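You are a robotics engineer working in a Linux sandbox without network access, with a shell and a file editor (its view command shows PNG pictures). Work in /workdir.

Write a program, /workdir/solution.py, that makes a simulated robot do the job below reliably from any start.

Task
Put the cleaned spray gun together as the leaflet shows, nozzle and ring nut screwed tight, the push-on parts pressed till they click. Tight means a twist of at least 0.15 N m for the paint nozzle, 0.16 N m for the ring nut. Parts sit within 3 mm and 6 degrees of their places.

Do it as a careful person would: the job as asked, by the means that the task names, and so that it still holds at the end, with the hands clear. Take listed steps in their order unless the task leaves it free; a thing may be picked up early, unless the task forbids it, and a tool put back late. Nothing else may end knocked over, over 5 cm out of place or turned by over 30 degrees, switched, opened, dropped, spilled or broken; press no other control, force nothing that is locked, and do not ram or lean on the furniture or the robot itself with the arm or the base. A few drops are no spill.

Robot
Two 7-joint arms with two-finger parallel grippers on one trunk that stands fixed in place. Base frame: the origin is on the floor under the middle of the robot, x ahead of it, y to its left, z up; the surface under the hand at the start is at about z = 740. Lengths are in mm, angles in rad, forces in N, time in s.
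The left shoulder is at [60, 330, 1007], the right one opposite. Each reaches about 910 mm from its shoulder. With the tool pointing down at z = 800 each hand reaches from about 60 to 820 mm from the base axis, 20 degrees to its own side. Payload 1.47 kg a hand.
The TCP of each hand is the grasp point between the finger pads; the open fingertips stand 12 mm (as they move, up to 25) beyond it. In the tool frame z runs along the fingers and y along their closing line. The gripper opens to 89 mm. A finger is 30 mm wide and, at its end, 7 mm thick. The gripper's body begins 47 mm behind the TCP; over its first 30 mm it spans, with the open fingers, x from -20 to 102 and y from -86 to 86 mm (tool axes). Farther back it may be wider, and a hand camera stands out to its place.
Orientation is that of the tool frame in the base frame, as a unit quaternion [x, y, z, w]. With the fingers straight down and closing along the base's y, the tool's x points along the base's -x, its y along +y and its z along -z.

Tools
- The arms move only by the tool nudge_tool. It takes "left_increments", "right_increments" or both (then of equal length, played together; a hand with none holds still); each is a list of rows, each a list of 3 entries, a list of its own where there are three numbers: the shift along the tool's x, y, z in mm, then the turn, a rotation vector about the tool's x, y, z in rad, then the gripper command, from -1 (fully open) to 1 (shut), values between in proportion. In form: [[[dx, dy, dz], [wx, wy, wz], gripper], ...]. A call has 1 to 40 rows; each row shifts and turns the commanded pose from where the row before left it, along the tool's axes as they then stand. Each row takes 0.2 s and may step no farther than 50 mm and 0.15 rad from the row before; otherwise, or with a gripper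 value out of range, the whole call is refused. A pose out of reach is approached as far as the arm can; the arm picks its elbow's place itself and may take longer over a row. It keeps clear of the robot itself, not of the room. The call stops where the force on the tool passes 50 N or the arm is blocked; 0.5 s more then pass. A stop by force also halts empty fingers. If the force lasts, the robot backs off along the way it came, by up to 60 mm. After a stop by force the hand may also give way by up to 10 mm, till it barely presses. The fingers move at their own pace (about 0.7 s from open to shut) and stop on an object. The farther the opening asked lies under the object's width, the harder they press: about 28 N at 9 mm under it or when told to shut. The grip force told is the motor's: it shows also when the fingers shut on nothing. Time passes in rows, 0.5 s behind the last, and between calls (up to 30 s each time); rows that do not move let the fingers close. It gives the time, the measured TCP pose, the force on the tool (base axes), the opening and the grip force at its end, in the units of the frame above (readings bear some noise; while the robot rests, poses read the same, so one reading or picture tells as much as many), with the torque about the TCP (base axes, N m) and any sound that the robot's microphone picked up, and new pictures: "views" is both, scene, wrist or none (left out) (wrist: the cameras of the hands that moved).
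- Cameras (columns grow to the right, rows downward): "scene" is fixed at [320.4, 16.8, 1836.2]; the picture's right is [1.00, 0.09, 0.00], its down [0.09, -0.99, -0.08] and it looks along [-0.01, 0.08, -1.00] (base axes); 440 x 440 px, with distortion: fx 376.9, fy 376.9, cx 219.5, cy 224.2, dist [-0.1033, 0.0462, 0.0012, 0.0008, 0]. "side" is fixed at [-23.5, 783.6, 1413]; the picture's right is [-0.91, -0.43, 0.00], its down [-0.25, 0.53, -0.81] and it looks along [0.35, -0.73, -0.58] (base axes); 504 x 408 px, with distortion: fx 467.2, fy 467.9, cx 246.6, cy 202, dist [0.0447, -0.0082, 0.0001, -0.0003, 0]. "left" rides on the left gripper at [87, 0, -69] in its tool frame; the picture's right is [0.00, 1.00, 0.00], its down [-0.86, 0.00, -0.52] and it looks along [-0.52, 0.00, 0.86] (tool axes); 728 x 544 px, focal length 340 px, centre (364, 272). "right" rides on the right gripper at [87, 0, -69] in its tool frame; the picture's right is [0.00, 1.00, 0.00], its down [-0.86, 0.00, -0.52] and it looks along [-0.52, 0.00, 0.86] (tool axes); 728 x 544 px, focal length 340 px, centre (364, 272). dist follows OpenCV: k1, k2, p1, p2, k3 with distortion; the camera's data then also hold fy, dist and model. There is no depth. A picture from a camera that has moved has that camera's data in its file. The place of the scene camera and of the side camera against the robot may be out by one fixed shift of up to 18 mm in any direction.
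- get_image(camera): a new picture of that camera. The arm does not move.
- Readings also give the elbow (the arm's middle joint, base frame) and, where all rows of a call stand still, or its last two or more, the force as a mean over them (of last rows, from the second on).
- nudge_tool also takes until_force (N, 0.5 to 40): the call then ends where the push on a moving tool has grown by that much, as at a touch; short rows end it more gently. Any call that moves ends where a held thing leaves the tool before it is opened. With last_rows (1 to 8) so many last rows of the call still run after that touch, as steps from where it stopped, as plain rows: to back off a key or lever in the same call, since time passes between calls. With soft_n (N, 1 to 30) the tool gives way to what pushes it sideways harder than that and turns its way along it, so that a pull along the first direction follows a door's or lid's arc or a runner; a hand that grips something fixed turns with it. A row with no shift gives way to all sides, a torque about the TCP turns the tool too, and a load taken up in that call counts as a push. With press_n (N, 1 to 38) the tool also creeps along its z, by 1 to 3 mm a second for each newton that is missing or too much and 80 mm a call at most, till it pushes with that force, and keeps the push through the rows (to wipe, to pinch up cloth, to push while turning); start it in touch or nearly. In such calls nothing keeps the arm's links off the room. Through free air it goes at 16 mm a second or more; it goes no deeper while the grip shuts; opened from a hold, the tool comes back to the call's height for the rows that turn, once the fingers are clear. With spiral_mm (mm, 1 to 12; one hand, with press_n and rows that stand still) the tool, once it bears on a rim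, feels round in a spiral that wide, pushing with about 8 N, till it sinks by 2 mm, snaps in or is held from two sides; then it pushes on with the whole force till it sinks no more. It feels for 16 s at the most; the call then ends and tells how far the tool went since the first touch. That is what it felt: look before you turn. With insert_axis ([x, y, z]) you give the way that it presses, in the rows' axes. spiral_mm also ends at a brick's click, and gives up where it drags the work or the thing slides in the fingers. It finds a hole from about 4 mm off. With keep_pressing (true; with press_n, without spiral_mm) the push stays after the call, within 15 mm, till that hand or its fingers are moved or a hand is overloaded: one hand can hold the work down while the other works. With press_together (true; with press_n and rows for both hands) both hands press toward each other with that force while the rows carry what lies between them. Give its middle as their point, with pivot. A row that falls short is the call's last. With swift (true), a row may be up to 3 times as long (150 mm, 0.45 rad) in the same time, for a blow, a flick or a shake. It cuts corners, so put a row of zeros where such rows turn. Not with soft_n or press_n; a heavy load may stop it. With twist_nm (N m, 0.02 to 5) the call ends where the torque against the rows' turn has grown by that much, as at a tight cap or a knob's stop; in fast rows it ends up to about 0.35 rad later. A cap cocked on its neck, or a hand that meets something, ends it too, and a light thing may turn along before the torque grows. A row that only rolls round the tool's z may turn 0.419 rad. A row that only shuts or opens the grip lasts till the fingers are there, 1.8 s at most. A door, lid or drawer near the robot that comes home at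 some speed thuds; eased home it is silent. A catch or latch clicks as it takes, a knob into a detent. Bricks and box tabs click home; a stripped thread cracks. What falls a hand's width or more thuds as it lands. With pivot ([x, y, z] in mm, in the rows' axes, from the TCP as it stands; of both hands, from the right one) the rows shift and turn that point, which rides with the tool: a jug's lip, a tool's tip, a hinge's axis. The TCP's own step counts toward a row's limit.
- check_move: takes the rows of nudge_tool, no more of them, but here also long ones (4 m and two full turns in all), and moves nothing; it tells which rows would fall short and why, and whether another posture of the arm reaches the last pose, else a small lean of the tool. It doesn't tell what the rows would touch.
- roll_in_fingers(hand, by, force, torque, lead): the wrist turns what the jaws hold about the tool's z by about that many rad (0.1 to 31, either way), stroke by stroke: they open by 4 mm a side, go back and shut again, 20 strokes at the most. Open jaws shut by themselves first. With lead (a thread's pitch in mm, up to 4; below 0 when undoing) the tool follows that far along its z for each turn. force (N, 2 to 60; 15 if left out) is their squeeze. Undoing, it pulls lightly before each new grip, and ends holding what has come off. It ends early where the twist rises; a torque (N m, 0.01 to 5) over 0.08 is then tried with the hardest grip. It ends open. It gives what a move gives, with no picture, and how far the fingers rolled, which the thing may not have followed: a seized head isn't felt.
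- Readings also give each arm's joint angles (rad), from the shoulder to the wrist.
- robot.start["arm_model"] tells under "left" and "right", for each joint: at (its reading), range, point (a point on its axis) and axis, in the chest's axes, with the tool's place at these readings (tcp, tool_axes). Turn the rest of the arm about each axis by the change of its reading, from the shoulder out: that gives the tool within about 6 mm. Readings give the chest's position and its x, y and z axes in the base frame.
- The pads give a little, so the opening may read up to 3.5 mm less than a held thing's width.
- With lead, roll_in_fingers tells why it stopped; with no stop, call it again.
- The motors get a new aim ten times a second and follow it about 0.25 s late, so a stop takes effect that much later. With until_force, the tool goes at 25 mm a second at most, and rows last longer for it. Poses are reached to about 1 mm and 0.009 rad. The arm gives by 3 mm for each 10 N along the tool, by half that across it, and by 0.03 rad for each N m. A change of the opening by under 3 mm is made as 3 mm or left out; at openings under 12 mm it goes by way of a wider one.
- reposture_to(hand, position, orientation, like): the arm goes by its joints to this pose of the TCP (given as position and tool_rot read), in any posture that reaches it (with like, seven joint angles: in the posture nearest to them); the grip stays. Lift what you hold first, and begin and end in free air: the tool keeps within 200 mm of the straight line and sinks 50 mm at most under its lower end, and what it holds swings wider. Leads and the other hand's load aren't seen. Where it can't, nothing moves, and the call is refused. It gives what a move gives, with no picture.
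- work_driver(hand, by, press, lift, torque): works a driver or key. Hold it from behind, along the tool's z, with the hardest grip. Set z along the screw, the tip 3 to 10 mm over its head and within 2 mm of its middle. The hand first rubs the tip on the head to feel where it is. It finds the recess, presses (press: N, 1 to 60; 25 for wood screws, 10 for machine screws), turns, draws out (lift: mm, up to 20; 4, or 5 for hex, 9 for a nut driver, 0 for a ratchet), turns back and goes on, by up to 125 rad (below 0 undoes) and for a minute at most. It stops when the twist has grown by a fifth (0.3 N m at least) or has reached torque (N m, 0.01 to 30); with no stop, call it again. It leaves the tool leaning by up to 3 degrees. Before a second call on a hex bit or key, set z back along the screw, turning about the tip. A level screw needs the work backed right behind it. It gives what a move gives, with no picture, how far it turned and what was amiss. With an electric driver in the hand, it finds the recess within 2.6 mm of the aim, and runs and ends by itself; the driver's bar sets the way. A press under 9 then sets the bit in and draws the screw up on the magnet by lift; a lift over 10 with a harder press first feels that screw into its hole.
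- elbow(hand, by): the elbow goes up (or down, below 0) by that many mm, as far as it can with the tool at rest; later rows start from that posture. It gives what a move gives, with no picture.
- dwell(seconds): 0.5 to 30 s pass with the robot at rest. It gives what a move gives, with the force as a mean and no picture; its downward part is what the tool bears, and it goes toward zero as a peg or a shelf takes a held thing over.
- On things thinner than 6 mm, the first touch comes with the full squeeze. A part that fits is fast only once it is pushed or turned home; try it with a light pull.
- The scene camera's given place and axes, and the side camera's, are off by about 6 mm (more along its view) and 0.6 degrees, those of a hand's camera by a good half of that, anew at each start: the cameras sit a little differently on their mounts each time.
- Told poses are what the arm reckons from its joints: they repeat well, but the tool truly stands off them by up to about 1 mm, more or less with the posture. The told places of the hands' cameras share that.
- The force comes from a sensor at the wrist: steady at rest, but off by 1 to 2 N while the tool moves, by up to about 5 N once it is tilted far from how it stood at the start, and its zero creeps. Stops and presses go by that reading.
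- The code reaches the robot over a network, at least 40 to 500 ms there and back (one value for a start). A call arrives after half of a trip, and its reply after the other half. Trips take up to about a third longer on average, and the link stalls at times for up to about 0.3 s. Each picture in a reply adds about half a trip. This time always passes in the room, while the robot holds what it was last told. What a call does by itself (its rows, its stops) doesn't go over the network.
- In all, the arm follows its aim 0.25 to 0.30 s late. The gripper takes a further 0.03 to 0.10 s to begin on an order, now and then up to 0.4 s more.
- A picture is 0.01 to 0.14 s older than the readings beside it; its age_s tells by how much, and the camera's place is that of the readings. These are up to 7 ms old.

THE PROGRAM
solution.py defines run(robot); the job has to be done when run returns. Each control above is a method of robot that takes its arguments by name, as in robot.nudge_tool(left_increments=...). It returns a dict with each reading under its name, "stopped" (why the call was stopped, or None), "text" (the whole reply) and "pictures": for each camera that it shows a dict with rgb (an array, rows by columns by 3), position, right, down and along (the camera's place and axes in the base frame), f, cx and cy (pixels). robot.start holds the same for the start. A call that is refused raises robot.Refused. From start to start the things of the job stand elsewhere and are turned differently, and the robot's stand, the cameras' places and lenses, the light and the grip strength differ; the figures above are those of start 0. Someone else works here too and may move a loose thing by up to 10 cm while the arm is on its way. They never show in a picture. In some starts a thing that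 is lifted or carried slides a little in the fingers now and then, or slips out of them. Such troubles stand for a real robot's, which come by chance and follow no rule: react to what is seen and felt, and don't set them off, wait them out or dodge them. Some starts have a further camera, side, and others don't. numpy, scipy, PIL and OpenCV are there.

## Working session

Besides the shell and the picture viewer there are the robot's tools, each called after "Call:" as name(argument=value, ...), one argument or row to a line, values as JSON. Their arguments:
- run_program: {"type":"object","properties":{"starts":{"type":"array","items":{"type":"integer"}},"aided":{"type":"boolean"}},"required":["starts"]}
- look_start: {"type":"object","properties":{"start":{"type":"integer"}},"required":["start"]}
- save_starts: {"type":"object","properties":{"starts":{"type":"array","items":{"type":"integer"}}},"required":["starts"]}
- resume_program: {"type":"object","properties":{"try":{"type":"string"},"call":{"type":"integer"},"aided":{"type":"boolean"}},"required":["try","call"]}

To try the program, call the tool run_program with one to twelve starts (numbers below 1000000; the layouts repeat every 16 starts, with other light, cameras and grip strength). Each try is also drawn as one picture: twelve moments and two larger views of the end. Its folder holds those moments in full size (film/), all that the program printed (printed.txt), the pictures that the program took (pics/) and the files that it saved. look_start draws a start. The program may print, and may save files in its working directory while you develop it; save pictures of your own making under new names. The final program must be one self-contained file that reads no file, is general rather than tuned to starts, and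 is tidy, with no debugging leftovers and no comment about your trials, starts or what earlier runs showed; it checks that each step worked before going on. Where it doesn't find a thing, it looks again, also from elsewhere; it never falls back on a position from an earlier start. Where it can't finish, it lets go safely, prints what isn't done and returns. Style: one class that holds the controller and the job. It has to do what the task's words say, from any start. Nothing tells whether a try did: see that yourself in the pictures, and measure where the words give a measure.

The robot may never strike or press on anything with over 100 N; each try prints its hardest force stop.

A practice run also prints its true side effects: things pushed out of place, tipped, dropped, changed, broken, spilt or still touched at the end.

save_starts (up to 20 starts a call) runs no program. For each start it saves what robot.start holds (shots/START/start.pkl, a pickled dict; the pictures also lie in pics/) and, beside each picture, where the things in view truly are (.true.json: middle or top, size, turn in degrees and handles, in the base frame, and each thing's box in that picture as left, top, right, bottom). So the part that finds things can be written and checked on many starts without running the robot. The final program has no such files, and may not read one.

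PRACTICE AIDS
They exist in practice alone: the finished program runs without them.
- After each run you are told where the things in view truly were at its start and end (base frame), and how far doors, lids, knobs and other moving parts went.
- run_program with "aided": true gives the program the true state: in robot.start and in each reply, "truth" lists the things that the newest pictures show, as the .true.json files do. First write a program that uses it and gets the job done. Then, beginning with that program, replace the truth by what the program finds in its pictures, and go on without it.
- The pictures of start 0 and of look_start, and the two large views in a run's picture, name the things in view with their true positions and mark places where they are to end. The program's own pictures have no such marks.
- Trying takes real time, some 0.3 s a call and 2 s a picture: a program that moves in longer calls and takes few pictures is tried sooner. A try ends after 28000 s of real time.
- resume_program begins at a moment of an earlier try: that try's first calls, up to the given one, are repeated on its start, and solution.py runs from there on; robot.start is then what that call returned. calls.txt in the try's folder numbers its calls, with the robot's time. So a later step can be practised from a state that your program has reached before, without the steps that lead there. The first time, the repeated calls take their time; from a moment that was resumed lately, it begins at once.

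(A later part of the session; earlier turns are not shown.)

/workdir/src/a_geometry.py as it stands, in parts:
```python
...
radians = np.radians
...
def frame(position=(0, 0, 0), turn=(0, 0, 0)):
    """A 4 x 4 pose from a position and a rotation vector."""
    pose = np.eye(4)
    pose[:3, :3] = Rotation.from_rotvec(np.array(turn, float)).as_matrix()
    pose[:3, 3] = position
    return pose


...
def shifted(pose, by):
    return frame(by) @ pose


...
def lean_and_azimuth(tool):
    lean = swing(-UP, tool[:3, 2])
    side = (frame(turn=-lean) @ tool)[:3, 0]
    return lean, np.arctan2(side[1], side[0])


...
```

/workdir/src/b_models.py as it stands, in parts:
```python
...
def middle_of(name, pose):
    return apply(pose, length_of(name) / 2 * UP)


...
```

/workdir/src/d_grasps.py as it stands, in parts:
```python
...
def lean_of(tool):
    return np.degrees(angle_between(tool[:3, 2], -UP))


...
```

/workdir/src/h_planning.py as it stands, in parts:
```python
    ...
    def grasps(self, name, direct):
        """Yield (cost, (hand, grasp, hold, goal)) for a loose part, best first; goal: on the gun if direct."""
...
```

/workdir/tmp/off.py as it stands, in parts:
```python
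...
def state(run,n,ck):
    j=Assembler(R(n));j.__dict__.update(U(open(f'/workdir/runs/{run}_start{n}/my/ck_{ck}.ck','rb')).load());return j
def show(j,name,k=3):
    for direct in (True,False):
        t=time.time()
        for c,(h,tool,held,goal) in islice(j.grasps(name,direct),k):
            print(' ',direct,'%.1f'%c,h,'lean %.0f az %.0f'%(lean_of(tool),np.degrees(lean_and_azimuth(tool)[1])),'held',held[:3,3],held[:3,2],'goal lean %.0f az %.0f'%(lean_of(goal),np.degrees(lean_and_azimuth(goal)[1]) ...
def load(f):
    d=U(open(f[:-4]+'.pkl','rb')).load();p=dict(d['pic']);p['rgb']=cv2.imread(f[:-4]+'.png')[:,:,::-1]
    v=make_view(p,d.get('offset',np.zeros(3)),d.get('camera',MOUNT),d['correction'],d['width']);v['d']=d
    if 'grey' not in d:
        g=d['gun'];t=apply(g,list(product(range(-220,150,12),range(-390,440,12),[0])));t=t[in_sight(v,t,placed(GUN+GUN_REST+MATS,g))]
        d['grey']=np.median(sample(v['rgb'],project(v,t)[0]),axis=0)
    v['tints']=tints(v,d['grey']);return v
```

```bash
cd /workdir; ./g 065 74 'seal' 200 | head -50; echo; ./g 065 74 'knob' 150 | grep -v 'candidate.* 0\.[01]' | head -60
```

```text
===== nozzle seal t=1300 real=850
move left False [274.62 391.21 802.52] [ 0.4  -0.45 28.08] [-0.1 -0.5  0.2]   [-2.293, 1.621, 1.927, 2.936, -1.232, 1.693, 0.656]
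SETBACK nozzle seal the hand didn't get there
move left False [274.61 391.16 802.54] [ 0.02 -0.03 27.87] [-0.1 -0.6  0.3]   [-2.297, 1.625, 1.925, 2.936, -1.232, 1.693, 0.654]
SETBACK nozzle seal the hand didn't get there
move left False [274.83 391.47 802.53] [ 0.09 -0.23 28.5 ] [-0.3 -0.5  0.5]   [-2.288, 1.634, 1.927, 2.936, -1.236, 1.705, 0.661]
SETBACK nozzle seal the hand didn't get there
move left False [274.56 391.26 802.53] [ 0.3   0.89 27.9 ] [-0.2 -0.5  0.5]   [-2.293, 1.637, 1.923, 2.939, -1.244, 1.707, 0.658]
SETBACK nozzle seal the hand didn't get there
move left False [274.54 391.27 802.53] [-0.13  0.12 28.51] [-0.2 -0.7  0.5]   [-2.293, 1.637, 1.925, 2.936, -1.234, 1.705, 0.656]
SETBACK nozzle seal the hand didn't get there
move left False [274.68 391.03 802.53] [ 0.35  0.77 27.29] [-0.4 -0.5  0.3]   [-2.286, 1.644, 1.92, 2.932, -1.243, 1.716, 0.66]
SETBACK nozzle seal the hand didn't get there
move left False [274.73 391.02 802.54] [ 0.97  0.71 28.18] [-0.1 -0.6  0.2]   [-2.285, 1.641, 1.923, 2.932, -1.241, 1.712, 0.663]
SETBACK nozzle seal the hand didn't get there
move left False [274.35 391.31 802.53] [ 0.49 -0.4  28.55] [-0.2 -0.4  0.2]   [-2.283, 1.653, 1.923, 2.934, -1.241, 1.721, 0.663]
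SETBACK nozzle seal the hand didn't get there
move left False [274.76 391.23 802.53] [-0.68  0.46 28.42] [-0.3 -0.7  0.5]   [-2.29, 1.651, 1.923, 2.936, -1.241, 1.719, 0.66]
SETBACK nozzle seal the hand didn't get there
move left False [274.79 391.25 802.52] [ 0.24 -0.71 25.54] [-0.2 -0.4  0.1]   [-2.283, 1.658, 1.911, 2.937, -1.257, 1.723, 0.667]
SETBACK nozzle seal the hand didn't get there
move left False [274.86 391.31 802.52] [-0.08  1.08 26.28] [-0.2 -0.6  0.2]   [-2.283, 1.667, 1.911, 2.934, -1.253, 1.735, 0.665]
SETBACK nozzle seal the hand didn't get there
move left False [274.68 391.28 802.52] [ 0.15 -0.05 27.57] [-0.3 -0.5  0.3]   [-2.283, 1.665, 1.918, 2.936, -1.25, 1.731, 0.667]
SETBACK nozzle seal the hand didn't get there
move left False [274.54 391.05 802.53] [-0.42 -0.43 26.27] [-0.1 -0.5  0.3]   [-2.283, 1.672, 1.911, 2.937, -1.258, 1.738, 0.667]
SETBACK nozzle seal the hand didn't get there
move left False [274.62 391.07 802.54] [-0.2   1.03 27.69] [-0.1 -0.5  0.2]   [-2.274, 1.679, 1.915, 2.932, -1.253, 1.747, 0.668]
SETBACK nozzle seal the hand didn't get there
move left False [274.42 391.24 802.52] [-0.15  1.12 26.97] [-0.3 -0.3  0. ]   [-2.278, 1.688, 1.911, 2.937, -1.265, 1.754, 0.668]
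SETBACK nozzle seal the hand didn't get there
move left False [274.61 391.32 802.53] [-0.28  0.23 25.78] [-0.4 -0.3  0.2]   [-2.276, 1.693, 1.906, 2.936, -1.265, 1.756, 0.67]
SETBACK nozzle seal the hand didn't get there
move left False [274.57 391.36 802.53] [-0.4   0.73 26.43] [-0.2 -0.5  0.3]   [-2.274, 1.698, 1.906, 2.934, -1.267, 1.763, 0.67]
SETBACK nozzle seal the hand didn't get there
move left False [274.53 391.1  802.53] [-0.01 -0.06 26.81] [-0.4 -0.5  0.2]   [-2.267, 1.698, 1.906, 2.932, -1.267, 1.765, 0.679]
SETBACK nozzle seal the hand didn't get there
move left False [274.62 391.3  802.54] [ 0.25 -0.8  25.72] [-0.4 -0.3  0.1]   [-2.265, 1.705, 1.904, 2.934, -1.271, 1.77, 0.675]
SETBACK nozzle seal the hand didn't get there
move left False [274.66 391.22 802.51] [ 0.35  0.67 23.21] [-0.6 -0.3  0.2]   [-2.255, 1.747, 1.887, 2.934, -1.299, 1.808, 0.691]
SETBACK nozzle seal the hand didn't get there
move left False [274.62 391.16 802.52] [ 0.38  0.94 23.8 ] [-0.2 -0.4  0.2]   [-2.243, 1.792, 1.883, 2.932, -1.312, 1.852, 0.691]
SETBACK nozzle seal the hand didn't get there
move left False [274.52 391.   802.52] [ 0.31  1.14 22.83] [-0.6 -0.6  0.1]   [-2.262, 1.716, 1.89, 2.934, -1.29, 1.782, 0.686]
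SETBACK nozzle seal the hand didn't get there
move left False [274.48 391.4  802.53] [ 0.51  0.17 26.98] [-0.2 -0.4  0.1]   [-2.26, 1.728, 1.904, 2.932, -1.276, 1.791, 0.684]
SETBACK nozzle seal the hand didn't get there
move left False [274.68 391.32 802.52] [-0.46  1.19 26.1 ] [-0.1 -0.6  0.2]   [-2.262, 1.733, 1.902, 2.932, -1.279, 1.799, 0.674]
SETBACK nozzle seal the hand didn't get there
FAILED nozzle seal: the hand didn't get there

===== fan knob t=124 real=175
  plan fan knob left direct True lean 10 az 90 held [-12.94   0.    27.67] [ 0.26 -0.   -0.97] 1.4s
   watch paint nozzle 0.31
   watch fan knob 0.33
   watch paint nozzle 0.33
  CMP located fan knob err [0.22 0.95 0.05] tilt est 25.5 true 27.0
  CMP gripped w=23.7 s0=0.36 fan knob err [-0.32  1.04 -0.  ] tilt est 25.4 true 27.0
   >> nudge_tool heard: thud
  DROPPED at [-32.51  48.86 158.62]
TRUTH fan knob [-31.81  37.1   22.82] foot/top [15. 32.] tilt 0 yaw 21.0
SETBACK fan knob (drop)
  SEARCH ['fan knob']
   candidate fan knob 0.90 [-32.11  37.77  23.4 ] [-0.  0.  1.]
   candidate fan knob 0.45 [ 36.55 -91.72  26.95] [-1.   -0.   -0.01]
  plan: none 4.1s
SETBACK fan knob there is no way to take it
  SEARCH ['fan knob']
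   candidate fan knob 0.87 [-32.52  37.88  23.4 ] [0. 0. 1.]
   candidate fan knob 0.87 [-32.55  37.9   23.4 ] [0. 0. 1.]
  plan: none 1.8s
SETBACK fan knob there is no way to take it
  SEARCH ['fan knob']
   candidate fan knob 0.90 [-32.05  37.99  23.41] [-0.  0.  1.]
   candidate fan knob 0.90 [-32.03  37.96  23.41] [-0.  0.  1.]
   candidate fan knob 0.20 [-34.39 -15.11  23.4 ] [-0.  0.  1.]
SETBACK fan knob there is no way to take it
  SEARCH ['fan knob']
   candidate fan knob 0.86 [-32.26  37.79  23.4 ] [-0. -0.  1.]
   candidate fan knob 0.86 [-32.22  37.8   23.4 ] [-0.  0.  1.]
  plan: none 2.9s
SETBACK fan knob there is no way to take it
  SEARCH ['fan knob']
   candidate fan knob 0.90 [-32.23  38.    23.4 ] [-0.  0.  1.]
   candidate fan knob 0.90 [-32.26  37.99  23.4 ] [-0.  0.  1.]
  plan: none 4.6s
SETBACK fan knob there is no way to take it
  SEARCH ['fan knob']
   candidate fan knob 0.88 [-32.31  38.08  23.4 ] [ 0. -0.  1.]
   candidate fan knob 0.88 [-32.42  38.04  23.4 ] [ 0. -0.  1.]
  plan: none 2.3s
SETBACK fan knob there is no way to take it
  SEARCH ['fan knob']
   candidate fan knob 0.91 [-32.25  38.05  23.4 ] [-0. -0.  1.]
   candidate fan knob 0.91 [-32.26  38.03  23.4 ] [-0. -0.  1.]
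  plan fan knob left direct False lean 22 az 2 held [ 5.24  0.   20.48] [-0.97 -0.    0.26] 1.5s
   watch valve spring 0.21
   watch fan knob 0.16
  SEARCH ['valve spring', 'fan knob']
   candidate valve spring 0.73 [-126.45 -172.22   17.79] [ 0. -0.  1.]
   candidate fan knob 0.25 [ 27.27 -82.97  23.4 ] [-0.  0.  1.]
   candidate fan knob 0.74 [-32.67  36.97  23.4 ] [ 0. -0.  1.]
   candidate fan knob 0.74 [-32.57  37.29  23.4 ] [ 0. -0.  1.]
   candidate valve spring 0.73 [-126.46 -172.24   17.79] [ 0. -0.  1.]
   candidate valve spring 0.23 [-192.89  140.55   17.8 ] [ 0. -0.  1.]
   candidate valve spring 0.39 [29.47 89.75 21.08] [ 0.99 -0.1  -0.  ]
   candidate fan knob 0.44 [ 39.94 -98.72  27.68] [-0.97  0.    0.23]
SETBACK fan knob something has been moved
  plan fan knob left direct False lean 20 az 1 held [ 7.5   0.   21.42] [-1. -0. -0.] 1.4s
   watch fan knob 0.16
  SEARCH ['fan knob']
```

```bash
cd /workdir; grep -n -A12 '===== nozzle seal' runs/065_start74/log.txt | cut -c1-200; ./g 065 74 'stem' 200 | grep -v 'candidate.* 0\.[0123]' | head -40; for r in runs/0{45,46,48,64}_start*; do c=$(grep -c '^move [a-z]* False.*\]   \[' $r/log.txt); [ $c -gt 0 ] && echo $r $c && grep '^move [a-z]* False.*\]   \[' $r/log.txt | cut -c1-170; done
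```

```text
1182:===== nozzle seal t=1300 real=850
1183-CHECKPOINT seal 763 1302.5
1184-move left True [235.25 391.01 990.55] [-0.11  0.01 -0.04] [-0.2 -0.6  0. ]   
1185-look left my/305_overlook_seal bias [0.02 1.13 0.83]
1186-   watch nozzle seal 0.63
1187-   watch air cap 0.59
1188-grip left 39 39.6 0.0 [ 0.  -0.4  0.2]
1189-move left True [274.55 391.01 837.54] [ 0.36 -0.28  1.39] [-0.1 -0.6  0.1]   
1190-look left my/306_approach_seal bias [0.02 1.16 0.1 ]
1191-   watch nozzle seal 0.60
1192-   watch air cap 0.58
1193-   watch paint nozzle 0.38
1194-move left False [274.62 391.21 802.52] [ 0.4  -0.45 28.08] [-0.1 -0.5  0.2]   [-2.293, 1.621, 1.927, 2.936, -1.232, 1.693, 0.656]
===== valve stem t=1119 real=754
  plan valve stem left direct True lean 0 az 60 held [ 0.    0.   48.94] [ 0. -0. -1.] 0.7s
   watch valve stem 0.33
   watch valve stem 0.29
  CMP located valve stem err [-0.45  0.87 -0.33] tilt est 0.0 true 0.0
  CMP gripped w=12.3 s0=0.29 valve stem err [-0.77  0.1  -0.34] tilt est 0.4 true 2.0
  SLID [-3.33  0.56  0.79] 5.1 deg
  DROPPED at [  0.87 310.23 153.37]
TRUTH valve stem [ -1.81 336.1    6.82] foot/top [-4. 17.] tilt 83 yaw 32.0
SETBACK valve stem (drop)
  SEARCH ['valve stem']
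  plan valve stem left direct False lean 7 az 88 held [24.5   0.   21.44] [-1. -0. -0.] 2.1s
  CMP located valve stem err [0.33 0.6  0.04] tilt est 82.2 true 83.0
  CMP gripped w=12.3 s0=0.22 valve stem err [-0.25  1.72  0.88] tilt est 82.3 true 83.0
  SEARCH ['valve stem']
  plan valve stem left direct True lean 4 az -5 held [39.5   0.   21.44] [-1. -0. -0.] 1.5s
   watch paint nozzle 0.32
   watch valve stem 0.33
   watch valve stem 0.30
  CMP located valve stem err [-0.21  0.58  0.92] tilt est 82.5 true 83.0
  CMP gripped w=12.3 s0=0.38 valve stem err [0.18 1.46 0.88] tilt est 82.5 true 83.0
   >> nudge_tool stopped in row 6 (left hand): the held thing left the tool; the commanded pose is now the measured one
move left False [457.15 290.69 842.78] [-0.86 -1.13  0.11] [-0.3 -0.5  0.3]  stopped in row 6 (left hand): the held thing left the tool; the commanded pose is now the measured one [-0.377, 0.056, 0.47
SETBACK valve stem it can't be lifted
  SEARCH ['valve stem']
  plan valve stem left direct True lean 38 az 1 held [12.15  0.   43.1 ] [-0.71 -0.   -0.71] 1.4s
   watch paint nozzle 0.33
  CMP located valve stem err [0.38 1.43 0.3 ] tilt est 80.7 true 83.0
  CMP gripped w=12.7 s0=0.30 valve stem err [-0.5   0.85  1.38] tilt est 80.7 true 84.0
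  SLID [-0.57  1.19  0.44] 2.3 deg
  SLID [ 1.19 -2.18 -0.69] 4.5 deg
   inserted to -0.4 of 15 [ 1.  -1.2  4.4]
  TRUE seat miss [-0.81 -0.9  -0.68] tilt 0 yaw -44.0
  seat valve stem score 0.26 height 0.3 tilt 1.0 [-0.66 -0.67] yaw 0.0
  TRUE seat miss [-0.81 -0.9  -0.68] tilt 0 yaw -44.0
  seat valve stem score 0.33 height 0.1 tilt 0.7 [-1.19 -0.08] yaw 0.0
runs/045_start24 1
move right False [ 472.54 -154.97  906.58] [2.   3.56 4.94] [-0.6  0.7  0.3]   [0.082, -0.019, 0.333, 2.241, -0.026, 0.878, 1.99]
runs/045_start41 47
move left False [235.25 -79.51 990.55] [108.22  62.08 -26.39] [ 0.5  0.1 -0.4]   [-1.267, -1.541, 1.031, 1.899, -1.754, -1.653, 3.06]
move left False [331.42 -17.04 991.44] [ 4.06  1.67 -9.57] [ 0.3 -0.1 -0.3]   [-1.248, -1.496, 1.014, 1.888, -1.799, -1.656, 3.054]
move left False [235.25 -79.51 990.55] [108.63  63.16 -26.46] [ 0.6  0.4 -0.2]   [-1.267, -1.543, 1.031, 1.901, -1.754, -1.653, 3.063]
move left False [331.7  -16.39 991.47] [ 3.3   1.63 -7.15] [ 0.5  0.2 -0.3]   [-1.243, -1.491, 1.011, 1.892, -1.805, -1.653, 3.06]
move left False [235.25 -79.51 990.55] [108.98  63.01 -26.22] [ 0.3  0.  -0.4]   [-1.269, -1.539, 1.031, 1.899, -1.754, -1.653, 3.061]
move left False [331.7  -16.78 991.87] [ 3.9   0.88 -9.25] [ 0.5  0.2 -0.6]   [-1.25, -1.494, 1.014, 1.885, -1.801, -1.656, 3.06]
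move left False [235.25 -79.51 990.55] [108.68  63.39 -26.76] [ 0.9  0.4 -0.2]   [-1.267, -1.541, 1.031, 1.902, -1.756, -1.653, 3.061]
move left False [331.08 -16.58 991.19] [ 2.89  0.85 -7.76] [ 0.6  0.  -0.2]   [-1.246, -1.491, 1.012, 1.885, -1.808, -1.655, 3.06]
move left False [235.25 -79.51 990.55] [108.77  63.17 -27.59] [ 0.4  0.1 -0.2]   [-1.267, -1.538, 1.037, 1.899, -1.756, -1.649, 3.061]
move left False [332.31 -16.14 990.83] [ 2.98  1.63 -6.4 ] [ 0.7  0.1 -0.6]   [-1.248, -1.485, 1.016, 1.883, -1.812, -1.656, 3.058]
move left False [235.25 -79.51 990.55] [108.77  62.29 -27.15] [ 0.6  0.2 -0.1]   [-1.267, -1.538, 1.037, 1.89, -1.761, -1.649, 3.065]
move left False [331.84 -17.6  991.03] [ 3.87  2.27 -9.46] [ 0.5  0.  -0.3]   [-1.248, -1.492, 1.018, 1.881, -1.808, -1.653, 3.06]
move left False [235.25 -79.51 990.55] [108.65  62.69 -26.56] [ 0.6  0.2 -0.3]   [-1.269, -1.539, 1.033, 1.897, -1.754, -1.653, 3.065]
move left False [331.95 -16.86 991.59] [ 2.9  2.1 -7.5] [ 0.6  0.1 -0.4]   [-1.246, -1.484, 1.018, 1.883, -1.812, -1.653, 3.063]
move left False [235.25 -79.51 990.55] [108.62  62.09 -26.67] [ 0.5  0.2 -0.1]   [-1.267, -1.538, 1.037, 1.897, -1.754, -1.651, 3.061]
move left False [331.99 -17.31 991.46] [ 2.82  1.51 -7.19] [ 0.4  0.1 -0.2]   [-1.244, -1.487, 1.014, 1.885, -1.805, -1.655, 3.058]
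move left False [235.25 -79.51 990.55] [106.74  61.26 -26.63] [-0.1  0.3 -0.3]   [-1.264, -1.534, 1.038, 1.894, -1.759, -1.653, 3.063]
move left False [329.91 -17.98 991.5 ] [ 3.97  1.9  -9.65] [ 0.3  0.  -0.3]   [-1.246, -1.487, 1.019, 1.883, -1.806, -1.656, 3.06]
move left False [235.25 -79.51 990.55] [109.78  63.75 -26.82] [ 0.4  0.3 -0.2]   [-1.267, -1.545, 1.031, 1.904, -1.752, -1.649, 3.067]
move left False [332.24 -16.55 991.48] [ 3.22  1.1  -7.2 ] [ 0.6  0.3 -0.4]   [-1.248, -1.496, 1.009, 1.888, -1.801, -1.656, 3.061]
move left False [235.25 -79.51 990.55] [107.84  63.23 -26.69] [ 0.3  0.2 -0.2]   [-1.265, -1.539, 1.033, 1.902, -1.758, -1.651, 3.061]
move left False [331.32 -15.71 991.34] [ 3.57  1.81 -7.37] [ 0.6  0.1 -0.3]   [-1.246, -1.489, 1.014, 1.887, -1.81, -1.655, 3.058]
move left False [235.25 -79.51 990.55] [108.23  63.48 -27.56] [ 0.3  0.  -0.2]   [-1.267, -1.543, 1.033, 1.901, -1.754, -1.653, 3.061]
move left False [331.79 -16.12 990.87] [ 3.05  1.75 -6.47] [ 0.3  0.  -0.4]   [-1.246, -1.491, 1.011, 1.888, -1.808, -1.656, 3.058]
move left False [235.25 -79.51 990.55] [109.83  63.29 -26.99] [ 0.3  0.2 -0.2]   [-1.267, -1.548, 1.031, 1.906, -1.749, -1.649, 3.065]
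move left False [332.6  -16.   990.22] [ 3.45  1.81 -6.39] [ 0.6  0.1 -0.4]   [-1.246, -1.492, 1.011, 1.888, -1.805, -1.653, 3.063]
move left False [235.25 -79.51 990.55] [108.24  62.51 -26.6 ] [ 0.3  0.3 -0.3]   [-1.265, -1.541, 1.033, 1.906, -1.749, -1.651, 3.06]
move left False [331.9  -16.55 991.17] [ 4.1   1.32 -8.75] [ 0.1  0.  -0.4]   [-1.248, -1.494, 1.014, 1.888, -1.801, -1.653, 3.067]
move left False [235.25 -79.51 990.55] [109.98  63.63 -27.76] [ 0.3  0.1 -0.1]   [-1.271, -1.545, 1.035, 1.895, -1.756, -1.651, 3.067]
move left False [333.22 -16.12 989.86] [ 4.9   1.21 -8.65] [ 0.1  0.  -0.3]   [-1.253, -1.497, 1.016, 1.885, -1.799, -1.653, 3.061]
move left False [235.25 -79.51 990.55] [107.51  62.78 -26.53] [ 0.4  0.2 -0.2]   [-1.262, -1.536, 1.035, 1.899, -1.761, -1.648, 3.063]
move left False [330.1  -16.82 991.57] [ 3.89  1.36 -9.35] [ 0.3  0.  -0.4]   [-1.244, -1.494, 1.016, 1.887, -1.806, -1.655, 3.06]
move left False [235.25 -79.51 990.55] [108.17  63.28 -27.41] [ 0.1  0.1 -0.3]   [-1.265, -1.545, 1.031, 1.908, -1.751, -1.653, 3.058]
move left False [331.2  -16.17 990.77] [ 3.99  0.92 -8.95] [ 0.4  0.  -0.5]   [-1.246, -1.496, 1.016, 1.89, -1.803, -1.653, 3.065]
move left False [235.25 -79.51 990.55] [106.46  62.38 -26.59] [ 0.3  0.  -0.2]   [-1.262, -1.532, 1.038, 1.897, -1.761, -1.649, 3.058]
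move left False [330.13 -17.35 991.59] [ 3.31  1.46 -7.53] [ 0.4  0.1 -0.3]   [-1.241, -1.48, 1.021, 1.88, -1.815, -1.653, 3.067]
move left False [235.25 -79.51 990.55] [108.96  63.09 -26.74] [ 0.3  0.  -0.3]   [-1.264, -1.539, 1.035, 1.902, -1.754, -1.646, 3.063]
move left False [332.35 -16.65 991.25] [ 2.89  1.76 -6.91] [ 0.3  0.3 -0.5]   [-1.244, -1.491, 1.012, 1.888, -1.806, -1.653, 3.06]
move left False [235.25 -79.51 990.55] [107.03  62.33 -26.74] [ 0.2  0.1 -0.3]   [-1.262, -1.536, 1.037, 1.901, -1.759, -1.649, 3.065]
move left False [330.01 -17.19 991.54] [ 4.42  1.59 -8.68] [ 0.3  0.1 -0.5]   [-1.246, -1.491, 1.016, 1.887, -1.806, -1.655, 3.06]
move left False [235.25 -79.51 990.55] [108.01  62.9  -26.84] [ 0.3  0.1 -0.5]   [-1.267, -1.541, 1.031, 1.897, -1.756, -1.653, 3.063]
move left False [331.32 -16.94 991.54] [ 4.97  1.47 -9.27] [ 0.4 -0.2 -0.4]   [-1.25, -1.492, 1.016, 1.885, -1.803, -1.653, 3.06]
move left False [235.25 -79.51 990.55] [107.5   62.05 -27.39] [ 0.2  0.1 -0.4]   [-1.267, -1.536, 1.038, 1.894, -1.758, -1.653, 3.06]
move left False [330.95 -17.52 990.97] [ 4.02  1.81 -8.83] [ 0.2  0.  -0.5]   [-1.248, -1.487, 1.019, 1.881, -1.806, -1.655, 3.056]
move left False [235.25 -79.51 990.55] [106.38  62.07 -26.36] [ 0.2  0.1 -0.4]   [-1.262, -1.534, 1.037, 1.897, -1.761, -1.651, 3.06]
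move left False [329.85 -17.43 991.68] [ 2.82  1.96 -7.33] [ 0.1  0.  -0.6]   [-1.241, -1.482, 1.018, 1.883, -1.815, -1.655, 3.058]
move left False [ 332.66  -15.46 1070.  ] [  0.7    1.6  -64.55] [ 0.2  0.  -0.1]   [-1.243, -1.424, 1.004, 1.848, -1.855, -1.651, 3.056]
runs/045_start42 1
move left False [ 422.76  -85.93 1070.  ] [ -1.2    0.5  -14.11] [0.1 0.5 0.8]   [-2.018, -0.988, 2.501, 0.356, 0.134, 2.238, -0.852]
runs/045_start44 1
move right False [ 522.67 -101.85  908.4 ] [-0.29  6.37 -0.53] [-0.4 -0.9  1.2]   [0.291, 0.197, 0.204, 1.991, -0.105, 0.925, 2.131]
runs/046_start48 6
move right False [424.79 117.96 895.95] [ 8.04 -9.87 -4.78] [-0.3  0.2 -0.1]   [0.08, 0.689, 1.009, 1.642, -0.6, 1.18, 0.464]
move right False [235.25 339.83 990.55] [  1.26 -11.05  -0.13] [-0.8  0.4 -0.5]   [1.206, 1.103, 0.668, 0.319, -0.604, 1.778, 1.405]
move right False [ 236.51  328.77 1070.  ] [ -0.3   -1.2  -73.98] [-0.4  0.3 -0.2]   [1.187, 1.072, 0.672, 0.37, -0.595, 1.766, 1.417]
move right False [235.25 339.83 990.55] [ -1.24 -11.95   4.27] [-0.4  0.2  0.2]   [1.182, 1.066, 0.665, 0.386, -0.578, 1.759, 1.419]
move right False [337.89 340.03 816.97] [ -1.89  -1.01 -28.99] [0.  0.3 0. ]   [1.101, 1.349, 0.361, 0.428, -0.36, 1.391, 1.25]
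move right False [ 336.01  339.02 1070.  ] [  -0.7    -1.9  -253.92] [-0.5  0.2 -0.5]   [1.114, 1.332, 0.353, 0.377, -0.347, 1.456, 1.241]
runs/046_start49 1
move left False [523.26  10.22 944.94] [-3.35  0.39 -8.49] [-0.2  0.9 -0.3]   [0.394, 0.326, 0.236, 1.721, -0.07, 1.101, 0.169]
runs/064_start64 5
move right False [235.25 342.1  990.55] [  1.93 -10.92   1.37] [0.  0.1 0.5]   [1.182, 1.087, 0.721, 0.365, -0.641, 1.77, 1.422]
move right False [ 237.18  331.19 1070.  ] [  0.    -1.3  -75.88] [-0.1  0.3  0. ]   [1.168, 1.028, 0.599, 0.457, -0.513, 1.723, 1.421]
move right False [235.25 342.1  990.55] [ -0.17 -10.52   1.57] [0.1 0.2 0.1]   [1.182, 1.084, 0.717, 0.372, -0.632, 1.765, 1.422]
move right False [339.36 342.06 817.17] [-2.55 -0.9  -7.86] [ 0.1  0.6 -0.1]   [1.134, 1.332, 0.229, 0.387, -0.225, 1.428, 1.215]
move right False [ 336.81  341.16 1070.  ] [  -1.1   -1.5 -239.6] [0.4 0.1 0.5]   [1.143, 1.264, 0.15, 0.449, -0.143, 1.428, 1.204]
```

```bash
cd /workdir; for r in runs/0{40,41,42,43,44,45,46,47,48,64,65}_start*; do [ -f $r/log.txt ] || continue; awk -v r=$r '/^=====/{part=$2" "$3} /^move .* False.*left the tool/{line=$0; getline n; if (n ~ /SETBACK/) print r, part, substr(line,6,75), n}' $r/log.txt; done | cut -c1-220
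```

```text
runs/043_start34 nozzle seal left False [340.05 438.9  781.61] [ 0.5   1.2  -0.13] [-0.7 -0.2 -0.3]  sto SETBACK nozzle seal it isn't in the fingers
runs/043_start34 paint nozzle left False [407.63 163.31 941.41] [145.05  62.32 -15.8 ] [-0.7 -0.3  0. ]   SETBACK paint nozzle the hand didn't get there
runs/043_start34 cup gasket right False [ 473.51 -119.3   865.74] [0.1 0.5 0.1] [-0.6  0.6  0.2]  stopp SETBACK cup gasket it can't be lifted
runs/043_start36 cup gasket left False [525.24   7.64 890.76] [ 0.04  0.37 -0.53] [-0.2  0.4 -0.3]  sto SETBACK cup gasket the hand didn't get there
runs/044_start37 air filter left False [423.55  20.75 895.28] [-86.92  -8.56 -11.41] [0.1 0.5 0.4]  sto SETBACK air filter the hand didn't get there
runs/046_start41 nozzle seal left False [473.96  60.8  945.26] [-84.86 281.58 -23.51] [ 0.3 -0.1 -0.9]   SETBACK nozzle seal the hand was stopped on its way
runs/048_start56 paint nozzle right False [346.18 -91.69 803.42] [ 26.57 -66.68  70.84] [ 0.1 -0.5 -0.6]  SETBACK paint nozzle the hand was stopped on its way
runs/048_start60 air filter left False [598.88 265.55 867.11] [0.6 0.3 0.8] [-0.4 -0.3  0.3]  stopped i SETBACK air filter it can't be lifted
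runs/048_start60 nozzle seal left False [526.13   8.47 945.27] [-17.42  61.54  -4.81] [-0.5 -0.6  0.5]   SETBACK nozzle seal the hand was stopped on its way
runs/065_start74 valve stem left False [457.15 290.69 842.78] [-0.86 -1.13  0.11] [-0.3 -0.5  0.3]  sto SETBACK valve stem it can't be lifted
```

```bash
cd /workdir; ./g 065 73 'spring' 170 | grep -v 'candidate.* 0\.[0123]' | head -70
```

```text
===== valve spring t=800 real=505
  plan valve spring left direct True lean 0 az -15 held [ 0.    0.   48.94] [ 0. -0. -1.] 0.6s
  CMP located valve spring err [-2.4   0.67 -1.14] tilt est 0.0 true 0.0
  CMP gripped w=12.0 s0=0.36 valve spring err [-2.56  0.4  -1.14] tilt est 0.3 true 1.0
  SLID [-1.01 -0.19  1.63] 0.2 deg
   >> nudge_tool heard: thud
  DROPPED at [-28.54  70.45 193.98]
TRUTH valve spring [-34.37 157.45  12.95] foot/top [ 4. 20.] tilt 90 yaw -35.0
SETBACK valve spring (drop)
  SEARCH ['valve spring']
   candidate valve spring 0.49 [-37.99 154.82  12.5 ] [ 0.56  0.83 -0.03]
  plan valve spring left direct False lean 2 az 56 held [-20.     0.    21.44] [ 1. -0. -0.] 1.7s
   watch valve spring 0.30
   watch valve spring 0.29
   watch valve spring 0.25
  SEARCH ['valve spring']
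   candidate valve spring 0.57 [-36.28 157.98  12.16] [ 0.57  0.82 -0.02]
   candidate valve spring 0.57 [-36.26 157.96  12.21] [ 0.57  0.82 -0.02]
SETBACK valve spring something has been moved
  plan valve spring left direct False lean 1 az 55 held [-20.     0.    21.44] [ 1. -0. -0.] 1.3s
   watch valve spring 0.30
   watch valve spring 0.24
  SEARCH ['valve spring']
   candidate valve spring 0.57 [-36.37 158.04  12.09] [ 0.56  0.83 -0.02]
   candidate valve spring 0.57 [-36.36 158.03  12.29] [ 0.56  0.83 -0.03]
SETBACK valve spring something has been moved
  plan valve spring left direct False lean 1 az 56 held [-20.     0.    21.44] [ 1. -0. -0.] 0.6s
  CMP located valve spring err [-1.58  0.26 -0.09] tilt est 87.2 true 90.0
  CMP gripped w=12.0 s0=0.41 valve spring err [-1.71  0.24 -0.09] tilt est 87.3 true 90.0
  SEARCH ['valve spring']
  plan valve spring left direct True lean 1 az -60 held [ 0.    0.   48.94] [ 0. -0. -1.] 0.9s
  CMP located valve spring err [-241.43 -207.65    5.48] tilt est 3.1 true 90.0
SETBACK valve spring it isn't in the fingers
  SEARCH ['valve spring']
  plan valve spring left direct False lean 0 az 1 held [-20.     0.    21.44] [ 1. -0. -0.] 2.3s
  CMP located valve spring err [-1.46  0.34  0.92] tilt est 82.5 true 90.0
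  CMP gripped w=12.0 s0=0.38 valve spring err [-1.09  0.89  0.96] tilt est 82.4 true 91.0
  SLID [ 0.25 -0.34  0.65] 1.0 deg
  SEARCH ['valve spring']
  plan valve spring left direct False lean 2 az 1 held [-20.     0.    21.44] [ 1. -0. -0.] 1.1s
  CMP located valve spring err [-2.07  0.29  0.35] tilt est 86.8 true 90.0
  CMP gripped w=12.0 s0=0.37 valve spring err [-1.49  0.13  0.33] tilt est 86.8 true 90.0
  SLID [-0.6  -0.18  1.3 ] 1.0 deg
  SEARCH ['valve spring']
   candidate valve spring 0.60 [-239.47  -23.42   17.81] [-0. -0.  1.]
  plan valve spring left direct False lean 0 az 1 held [-20.     0.    21.44] [ 1. -0. -0.] 1.1s
  CMP located valve spring err [-2.43  0.16 -0.22] tilt est 87.7 true 90.0
  CMP gripped w=12.0 s0=0.42 valve spring err [-2.65  0.04 -0.24] tilt est 87.6 true 90.0
  SEARCH ['valve spring']
  plan valve spring left direct True lean 1 az -60 held [ 0.    0.   48.94] [ 0. -0. -1.] 0.9s
  CMP located valve spring err [-241.44 -203.8     4.03] tilt est 6.3 true 90.0
SETBACK valve spring it isn't in the fingers
  SEARCH ['valve spring']
  plan valve spring left direct False lean 1 az 0 held [-20.     0.    21.44] [ 1. -0. -0.] 2.6s
  CMP located valve spring err [-2.38  0.45 -0.03] tilt est 87.5 true 90.0
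  CMP gripped w=12.0 s0=0.36 valve spring err [-1.93 -0.05 -1.05] tilt est 87.4 true 90.0
  SEARCH ['valve spring']
FAILED valve spring: it isn't in the fingers
TRUTH valve spring [  1.63 179.45  12.95] foot/top [ 4. 20.] tilt 90 yaw -89.0
```

```bash
cd /workdir; grep -n -E 'look|candidate valve spring 0\.[4-9]|plan|SEARCH' runs/065_start73/log.txt | awk '/_spring/||/valve spring/' | sed -n 28,75p | cut -c1-150; cat tmp/t46.py; cat tmp/off.py
```

```text
794:  plan valve spring left direct False lean 1 az 55 held [-20.     0.    21.44] [ 1. -0. -0.] 1.3s
796:look left my/163_overlook_spring bias [-1.45 -0.64  0.43]
803:look left my/164_approach_spring bias [-1.64 -0.19  0.07]
807:look left my/165_approach_spring bias [-1.39 -0.43  0.15]
810:  SEARCH ['valve spring']
813:look left my/166_overlook_spring bias [-1.15 -0.17  0.33]
815:look left my/167_overlook_spring bias [-0.98 -0.18  0.03]
817:look left my/168_overlook_spring bias [-1.37 -0.14  0.43]
818:   candidate valve spring 0.57 [-36.37 158.04  12.09] [ 0.56  0.83 -0.02]
819:   candidate valve spring 0.57 [-36.36 158.03  12.29] [ 0.56  0.83 -0.03]
828:look left my/169_regroup_spring bias [-1.34 -0.13  0.51]
830:  plan valve spring left direct False lean 1 az 56 held [-20.     0.    21.44] [ 1. -0. -0.] 0.6s
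832:look left my/170_overlook_spring bias [-1.13 -0.42 -0.06]
838:look left my/171_approach_spring bias [-1.36 -0.43  0.08]
841:look left my/172_approach_spring bias [-1.55 -0.15 -0.08]
847:look left my/173_close_on_spring bias [-1.23 -0.37  0.01]
850:look left my/174_pick_spring bias [-1.33 -0.17  0.31]
854:look left my/175_lay_down_spring bias [-1.51 -0.39  0.46]
861:  SEARCH ['valve spring']
864:look left my/176_overlook_spring bias [-1.15 -0.19  0.03]
866:look left my/177_overlook_spring bias [-1.18 -0.41  0.47]
868:look left my/178_overlook_spring bias [-1.52 -0.28  0.14]
869:   candidate valve spring 0.44 [ -6.71 179.58  12.19] [1.   0.01 0.02]
870:   candidate valve spring 0.53 [ -0.54 179.68  12.12] [ 1.    0.01 -0.01]
872:   candidate valve spring 0.64 [-239.44  -24.51   17.76] [0.02 0.01 1.  ]
878:  plan valve spring left direct True lean 1 az -60 held [ 0.    0.   48.94] [ 0. -0. -1.] 0.9s
880:look left my/179_overlook_spring bias [-1.04 -0.02  0.24]
884:look left my/180_approach_spring bias [-1.2  -0.39  0.46]
888:look left my/181_approach_spring bias [-1.23 -0.93  0.43]
894:look left my/182_close_on_spring bias [-1.18 -0.37  0.3 ]
896:look left my/183_regroup_spring bias [-1.18 -0.37  0.3 ]
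898:  SEARCH ['valve spring']
901:look left my/184_overlook_spring bias [-1.14  0.02  0.32]
903:look left my/185_overlook_spring bias [-1.49 -0.33  0.01]
905:look left my/186_overlook_spring bias [-1.07 -0.09  0.08]
914:look left my/187_overlook_spring bias [-1.33 -0.62  0.23]
916:look left my/188_overlook_spring bias [-1.14 -0.29  0.28]
918:look left my/189_overlook_spring bias [-1.23 -0.26 -0.09]
920:look left my/190_overlook_spring bias [-1.16 -0.29  0.11]
922:look left my/191_overlook_spring bias [-1.25 -0.44  0.11]
924:look left my/192_overlook_spring bias [-1.23 -0.3   0.23]
926:look left my/193_overlook_spring bias [-1.1  -0.02  0.04]
928:look left my/194_overlook_spring bias [-1.12 -0.29  0.25]
932:look right my/195_overlook_spring bias [-1.58  0.45 -1.83]
934:look right my/196_overlook_spring bias [-1.37  0.73 -1.71]
936:   candidate valve spring 0.60 [ -0.48 179.45  12.14] [1.   0.02 0.  ]
945:  plan valve spring left direct False lean 0 az 1 held [-20.     0.    21.44] [ 1. -0. -0.] 2.3s
947:look left my/197_overlook_spring bias [-1.3  -0.29  0.13]
exec(open('/workdir/tmp/common.py').read())
class Hold:
    pass
ims=[];name=full(sys.argv[1])
for f in sys.argv[3:]:
    v=load(glob.glob(f'/workdir/runs/{sys.argv[2]}/my/{f}_*.png')[0]);d=v['d']
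    p=v['tool']@d['held'][1] if d['held'] else d['loose'].get(name,d['gun']@PARTS[name].seat)
    t=[t for t in d['truth'] or [] if t['name']==name]
    if t: print(f,'true',np.array(t[0]['centre'])-d['gun'][:3,3],t[0]['tilt'],t[0]['yaw'],t[0]['foot_top_z'],'est',middle_of(name,p)-d['gun'][:3,3],p[:3,2])
    ims.append(overlay(v,placed(PARTS[name].shape,p),size=300,pad=2,label=f,gain=1.3))
tile(ims,4,'/workdir/tmp/o.png')
import sys,pickle,time,glob,os
exec(compile(''.join(open(f).read() for f in sorted(glob.glob('/workdir/src/[a-y]_*.py'))),'src','exec'))
np.set_printoptions(suppress=True,precision=2,linewidth=170)
class R:
    Refused=Exception
    def __init__(s,n): s.start=pickle.load(open(f'/workdir/shots/{n%16}/start.pkl','rb'))
class U(pickle.Unpickler):
    def find_class(s,m,n): return globals()[n] if n=='Hold' else super().find_class(m,n)
def state(run,n,ck):
    j=Assembler(R(n));j.__dict__.update(U(open(f'/workdir/runs/{run}_start{n}/my/ck_{ck}.ck','rb')).load());return j
def show(j,name,k=3):
    for direct in (True,False):
        t=time.time()
        for c,(h,tool,held,goal) in islice(j.grasps(name,direct),k):
            print(' ',direct,'%.1f'%c,h,'lean %.0f az %.0f'%(lean_of(tool),np.degrees(lean_and_azimuth(tool)[1])),'held',held[:3,3],held[:3,2],'goal lean %.0f az %.0f'%(lean_of(goal),np.degrees(lean_and_azimuth(goal)[1])),'%.1fs'%(time.time()-t))
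def load(f):
    d=U(open(f[:-4]+'.pkl','rb')).load();p=dict(d['pic']);p['rgb']=cv2.imread(f[:-4]+'.png')[:,:,::-1]
    v=make_view(p,d.get('offset',np.zeros(3)),d.get('camera',MOUNT),d['correction'],d['width']);v['d']=d
    if 'grey' not in d:
        g=d['gun'];t=apply(g,list(product(range(-220,150,12),range(-390,440,12),[0])));t=t[in_sight(v,t,placed(GUN+GUN_REST+MATS,g))]
        d['grey']=np.median(sample(v['rgb'],project(v,t)[0]),axis=0)
    v['tints']=tints(v,d['grey']);return v
```

```bash
cd /workdir/tmp; python3 t46.py spring 065_start73 177 179 180 181 172 197; cat t55.py; python3 - <<'E'
import cv2,numpy as np
a=[cv2.imread(f) for f in ['/workdir/runs/065_start73/my/177_overlook_spring.png','/workdir/runs/065_start73/my/179_overlook_spring.png']]
o=cv2.imread('/workdir/tmp/o.png')
t=np.hstack(a); o=cv2.resize(o,None,fx=t.shape[1]/o.shape[1],fy=t.shape[1]/o.shape[1])
cv2.imwrite('/workdir/tmp/o2.png',np.vstack([t,o]))
E
```

```text
177 true [  1.63 179.45  12.95] 90 -90.0 [744.0, 760.0] est [  0.    0.  122.8] [0. 0. 1.]
179 true [  1.63 179.45  12.95] 90 -90.0 [744.0, 760.0] est [-239.44  -24.51   17.76] [0.02 0.01 1.  ]
180 true [  1.63 179.45  12.95] 90 -90.0 [744.0, 760.0] est [-239.44  -24.51   17.76] [0.02 0.01 1.  ]
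181 true [  1.63 179.45  12.95] 90 -90.0 [744.0, 760.0] est [-239.74  -28.61   17.64] [ 0.01 -0.01  1.  ]
172 true [-34.37 157.45  12.95] 90 -35.0 [744.0, 760.0] est [-35.86 157.82  12.77] [0.57 0.82 0.05]
197 true [  1.63 179.45  12.95] 90 -90.0 [744.0, 760.0] est [ -0.48 179.45  12.14] [1.   0.02 0.  ]
import cv2,glob,sys,numpy as np
ims=[cv2.resize(cv2.imread(glob.glob(f'/workdir/runs/{a.split(":")[0]}/my/{a.split(":")[1]}_*.png')[0]),None,fx=0.75,fy=0.75,interpolation=cv2.INTER_AREA) for a in sys.argv[1:]]
while len(ims)%2: ims.append(0*ims[0])
cv2.imwrite('/workdir/tmp/o.png',np.vstack([np.hstack(ims[i:i+2]) for i in range(0,len(ims),2)]))
```

View /workdir/tmp/o2.png

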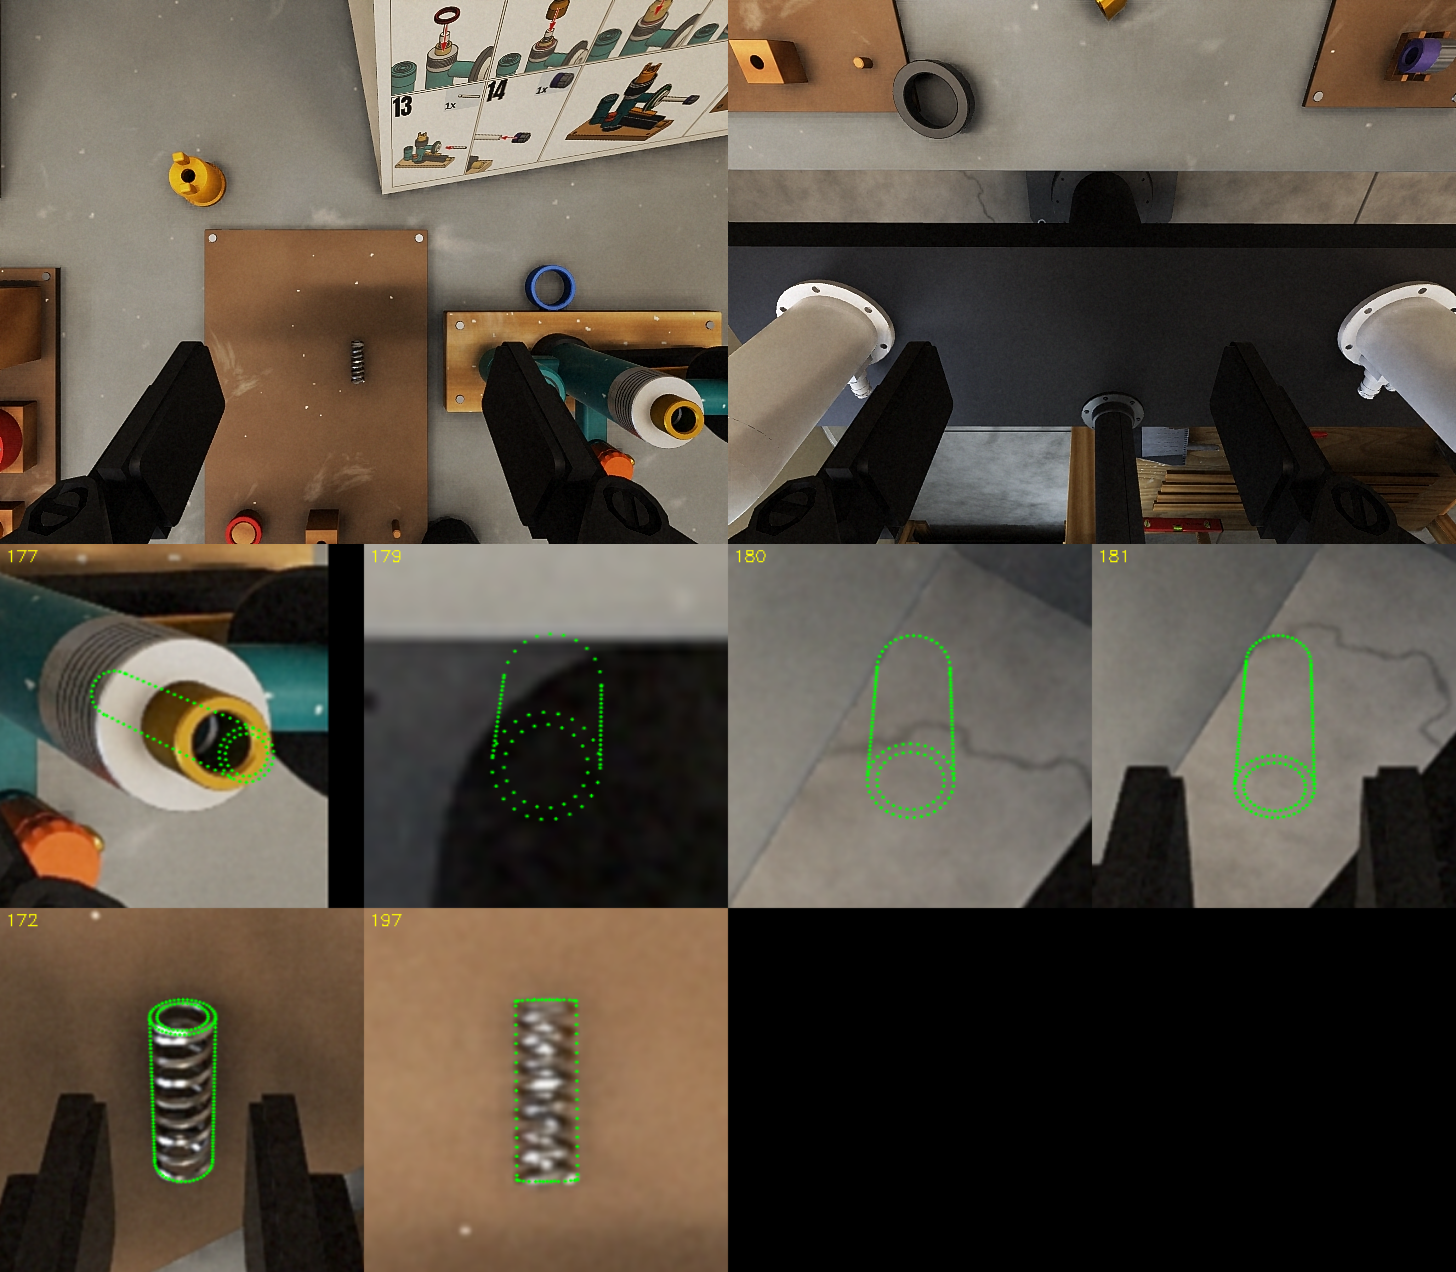

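```bash
cd /workdir/tmp; cat > t70.py <<'E'
exec(open('/workdir/tmp/off.py').read())
j=state('065',73,'spring');d=load(glob.glob('/workdir/runs/065_start73/my/197_*.png')[0])['d']
j.loose=d['loose'];name='valve spring'
print(j.loose[name]); show(j,name,4)
p=j.loose[name]
for yaw in range(0,360,45):
    m=middle_of(name,p); j.loose[name]=frame(m,(0,0,radians(yaw)))@shifted(p,-m); print('yaw',yaw,j.loose[name][:3,2])
    for c,(h,tool,held,goal) in islice(j.grasps(name,True),1):
        print('   %.1f'%c,h,'lean %.0f az %.0f'%(lean_of(tool),np.degrees(lean_and_azimuth(tool)[1])),'held',held[:3,3],held[:3,2],'goal lean %.0f az %.0f'%(lean_of(goal),np.degrees(lean_and_azimuth(goal)[1])))
E
python3 t70.py; grep -n unreachable ../runs/065_start73/log.txt | head
```

```text
[[  0.    -0.02   1.   455.09]
 [  0.     1.     0.02 239.72]
 [ -1.    -0.     0.   751.19]
 [  0.     0.     0.     1.  ]]
  False 3.2 left lean 0 az 1 held [-20.     0.    21.44] [ 1. -0. -0.] goal lean 0 az -0 0.4s
  False 6.1 left lean 15 az 1 held [-21.39   0.    29.6 ] [ 0.97 -0.   -0.26] goal lean 15 az -0 0.7s
  False 6.1 left lean 15 az 1 held [-13.39   0.    20.28] [ 0.97 -0.    0.26] goal lean 15 az -0 0.7s
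  False 7.2 right lean 0 az 1 held [-20.     0.    21.44] [ 1. -0. -0.] goal lean 0 az 45 0.8s
yaw 0 [1.   0.02 0.  ]
yaw 45 [0.7  0.72 0.  ]
yaw 90 [-0.02  1.    0.  ]
yaw 135 [-0.72  0.7   0.  ]
yaw 180 [-1.   -0.02  0.  ]
yaw 225 [-0.7  -0.72  0.  ]
yaw 270 [ 0.02 -1.    0.  ]
yaw 315 [ 0.72 -0.7   0.  ]
```

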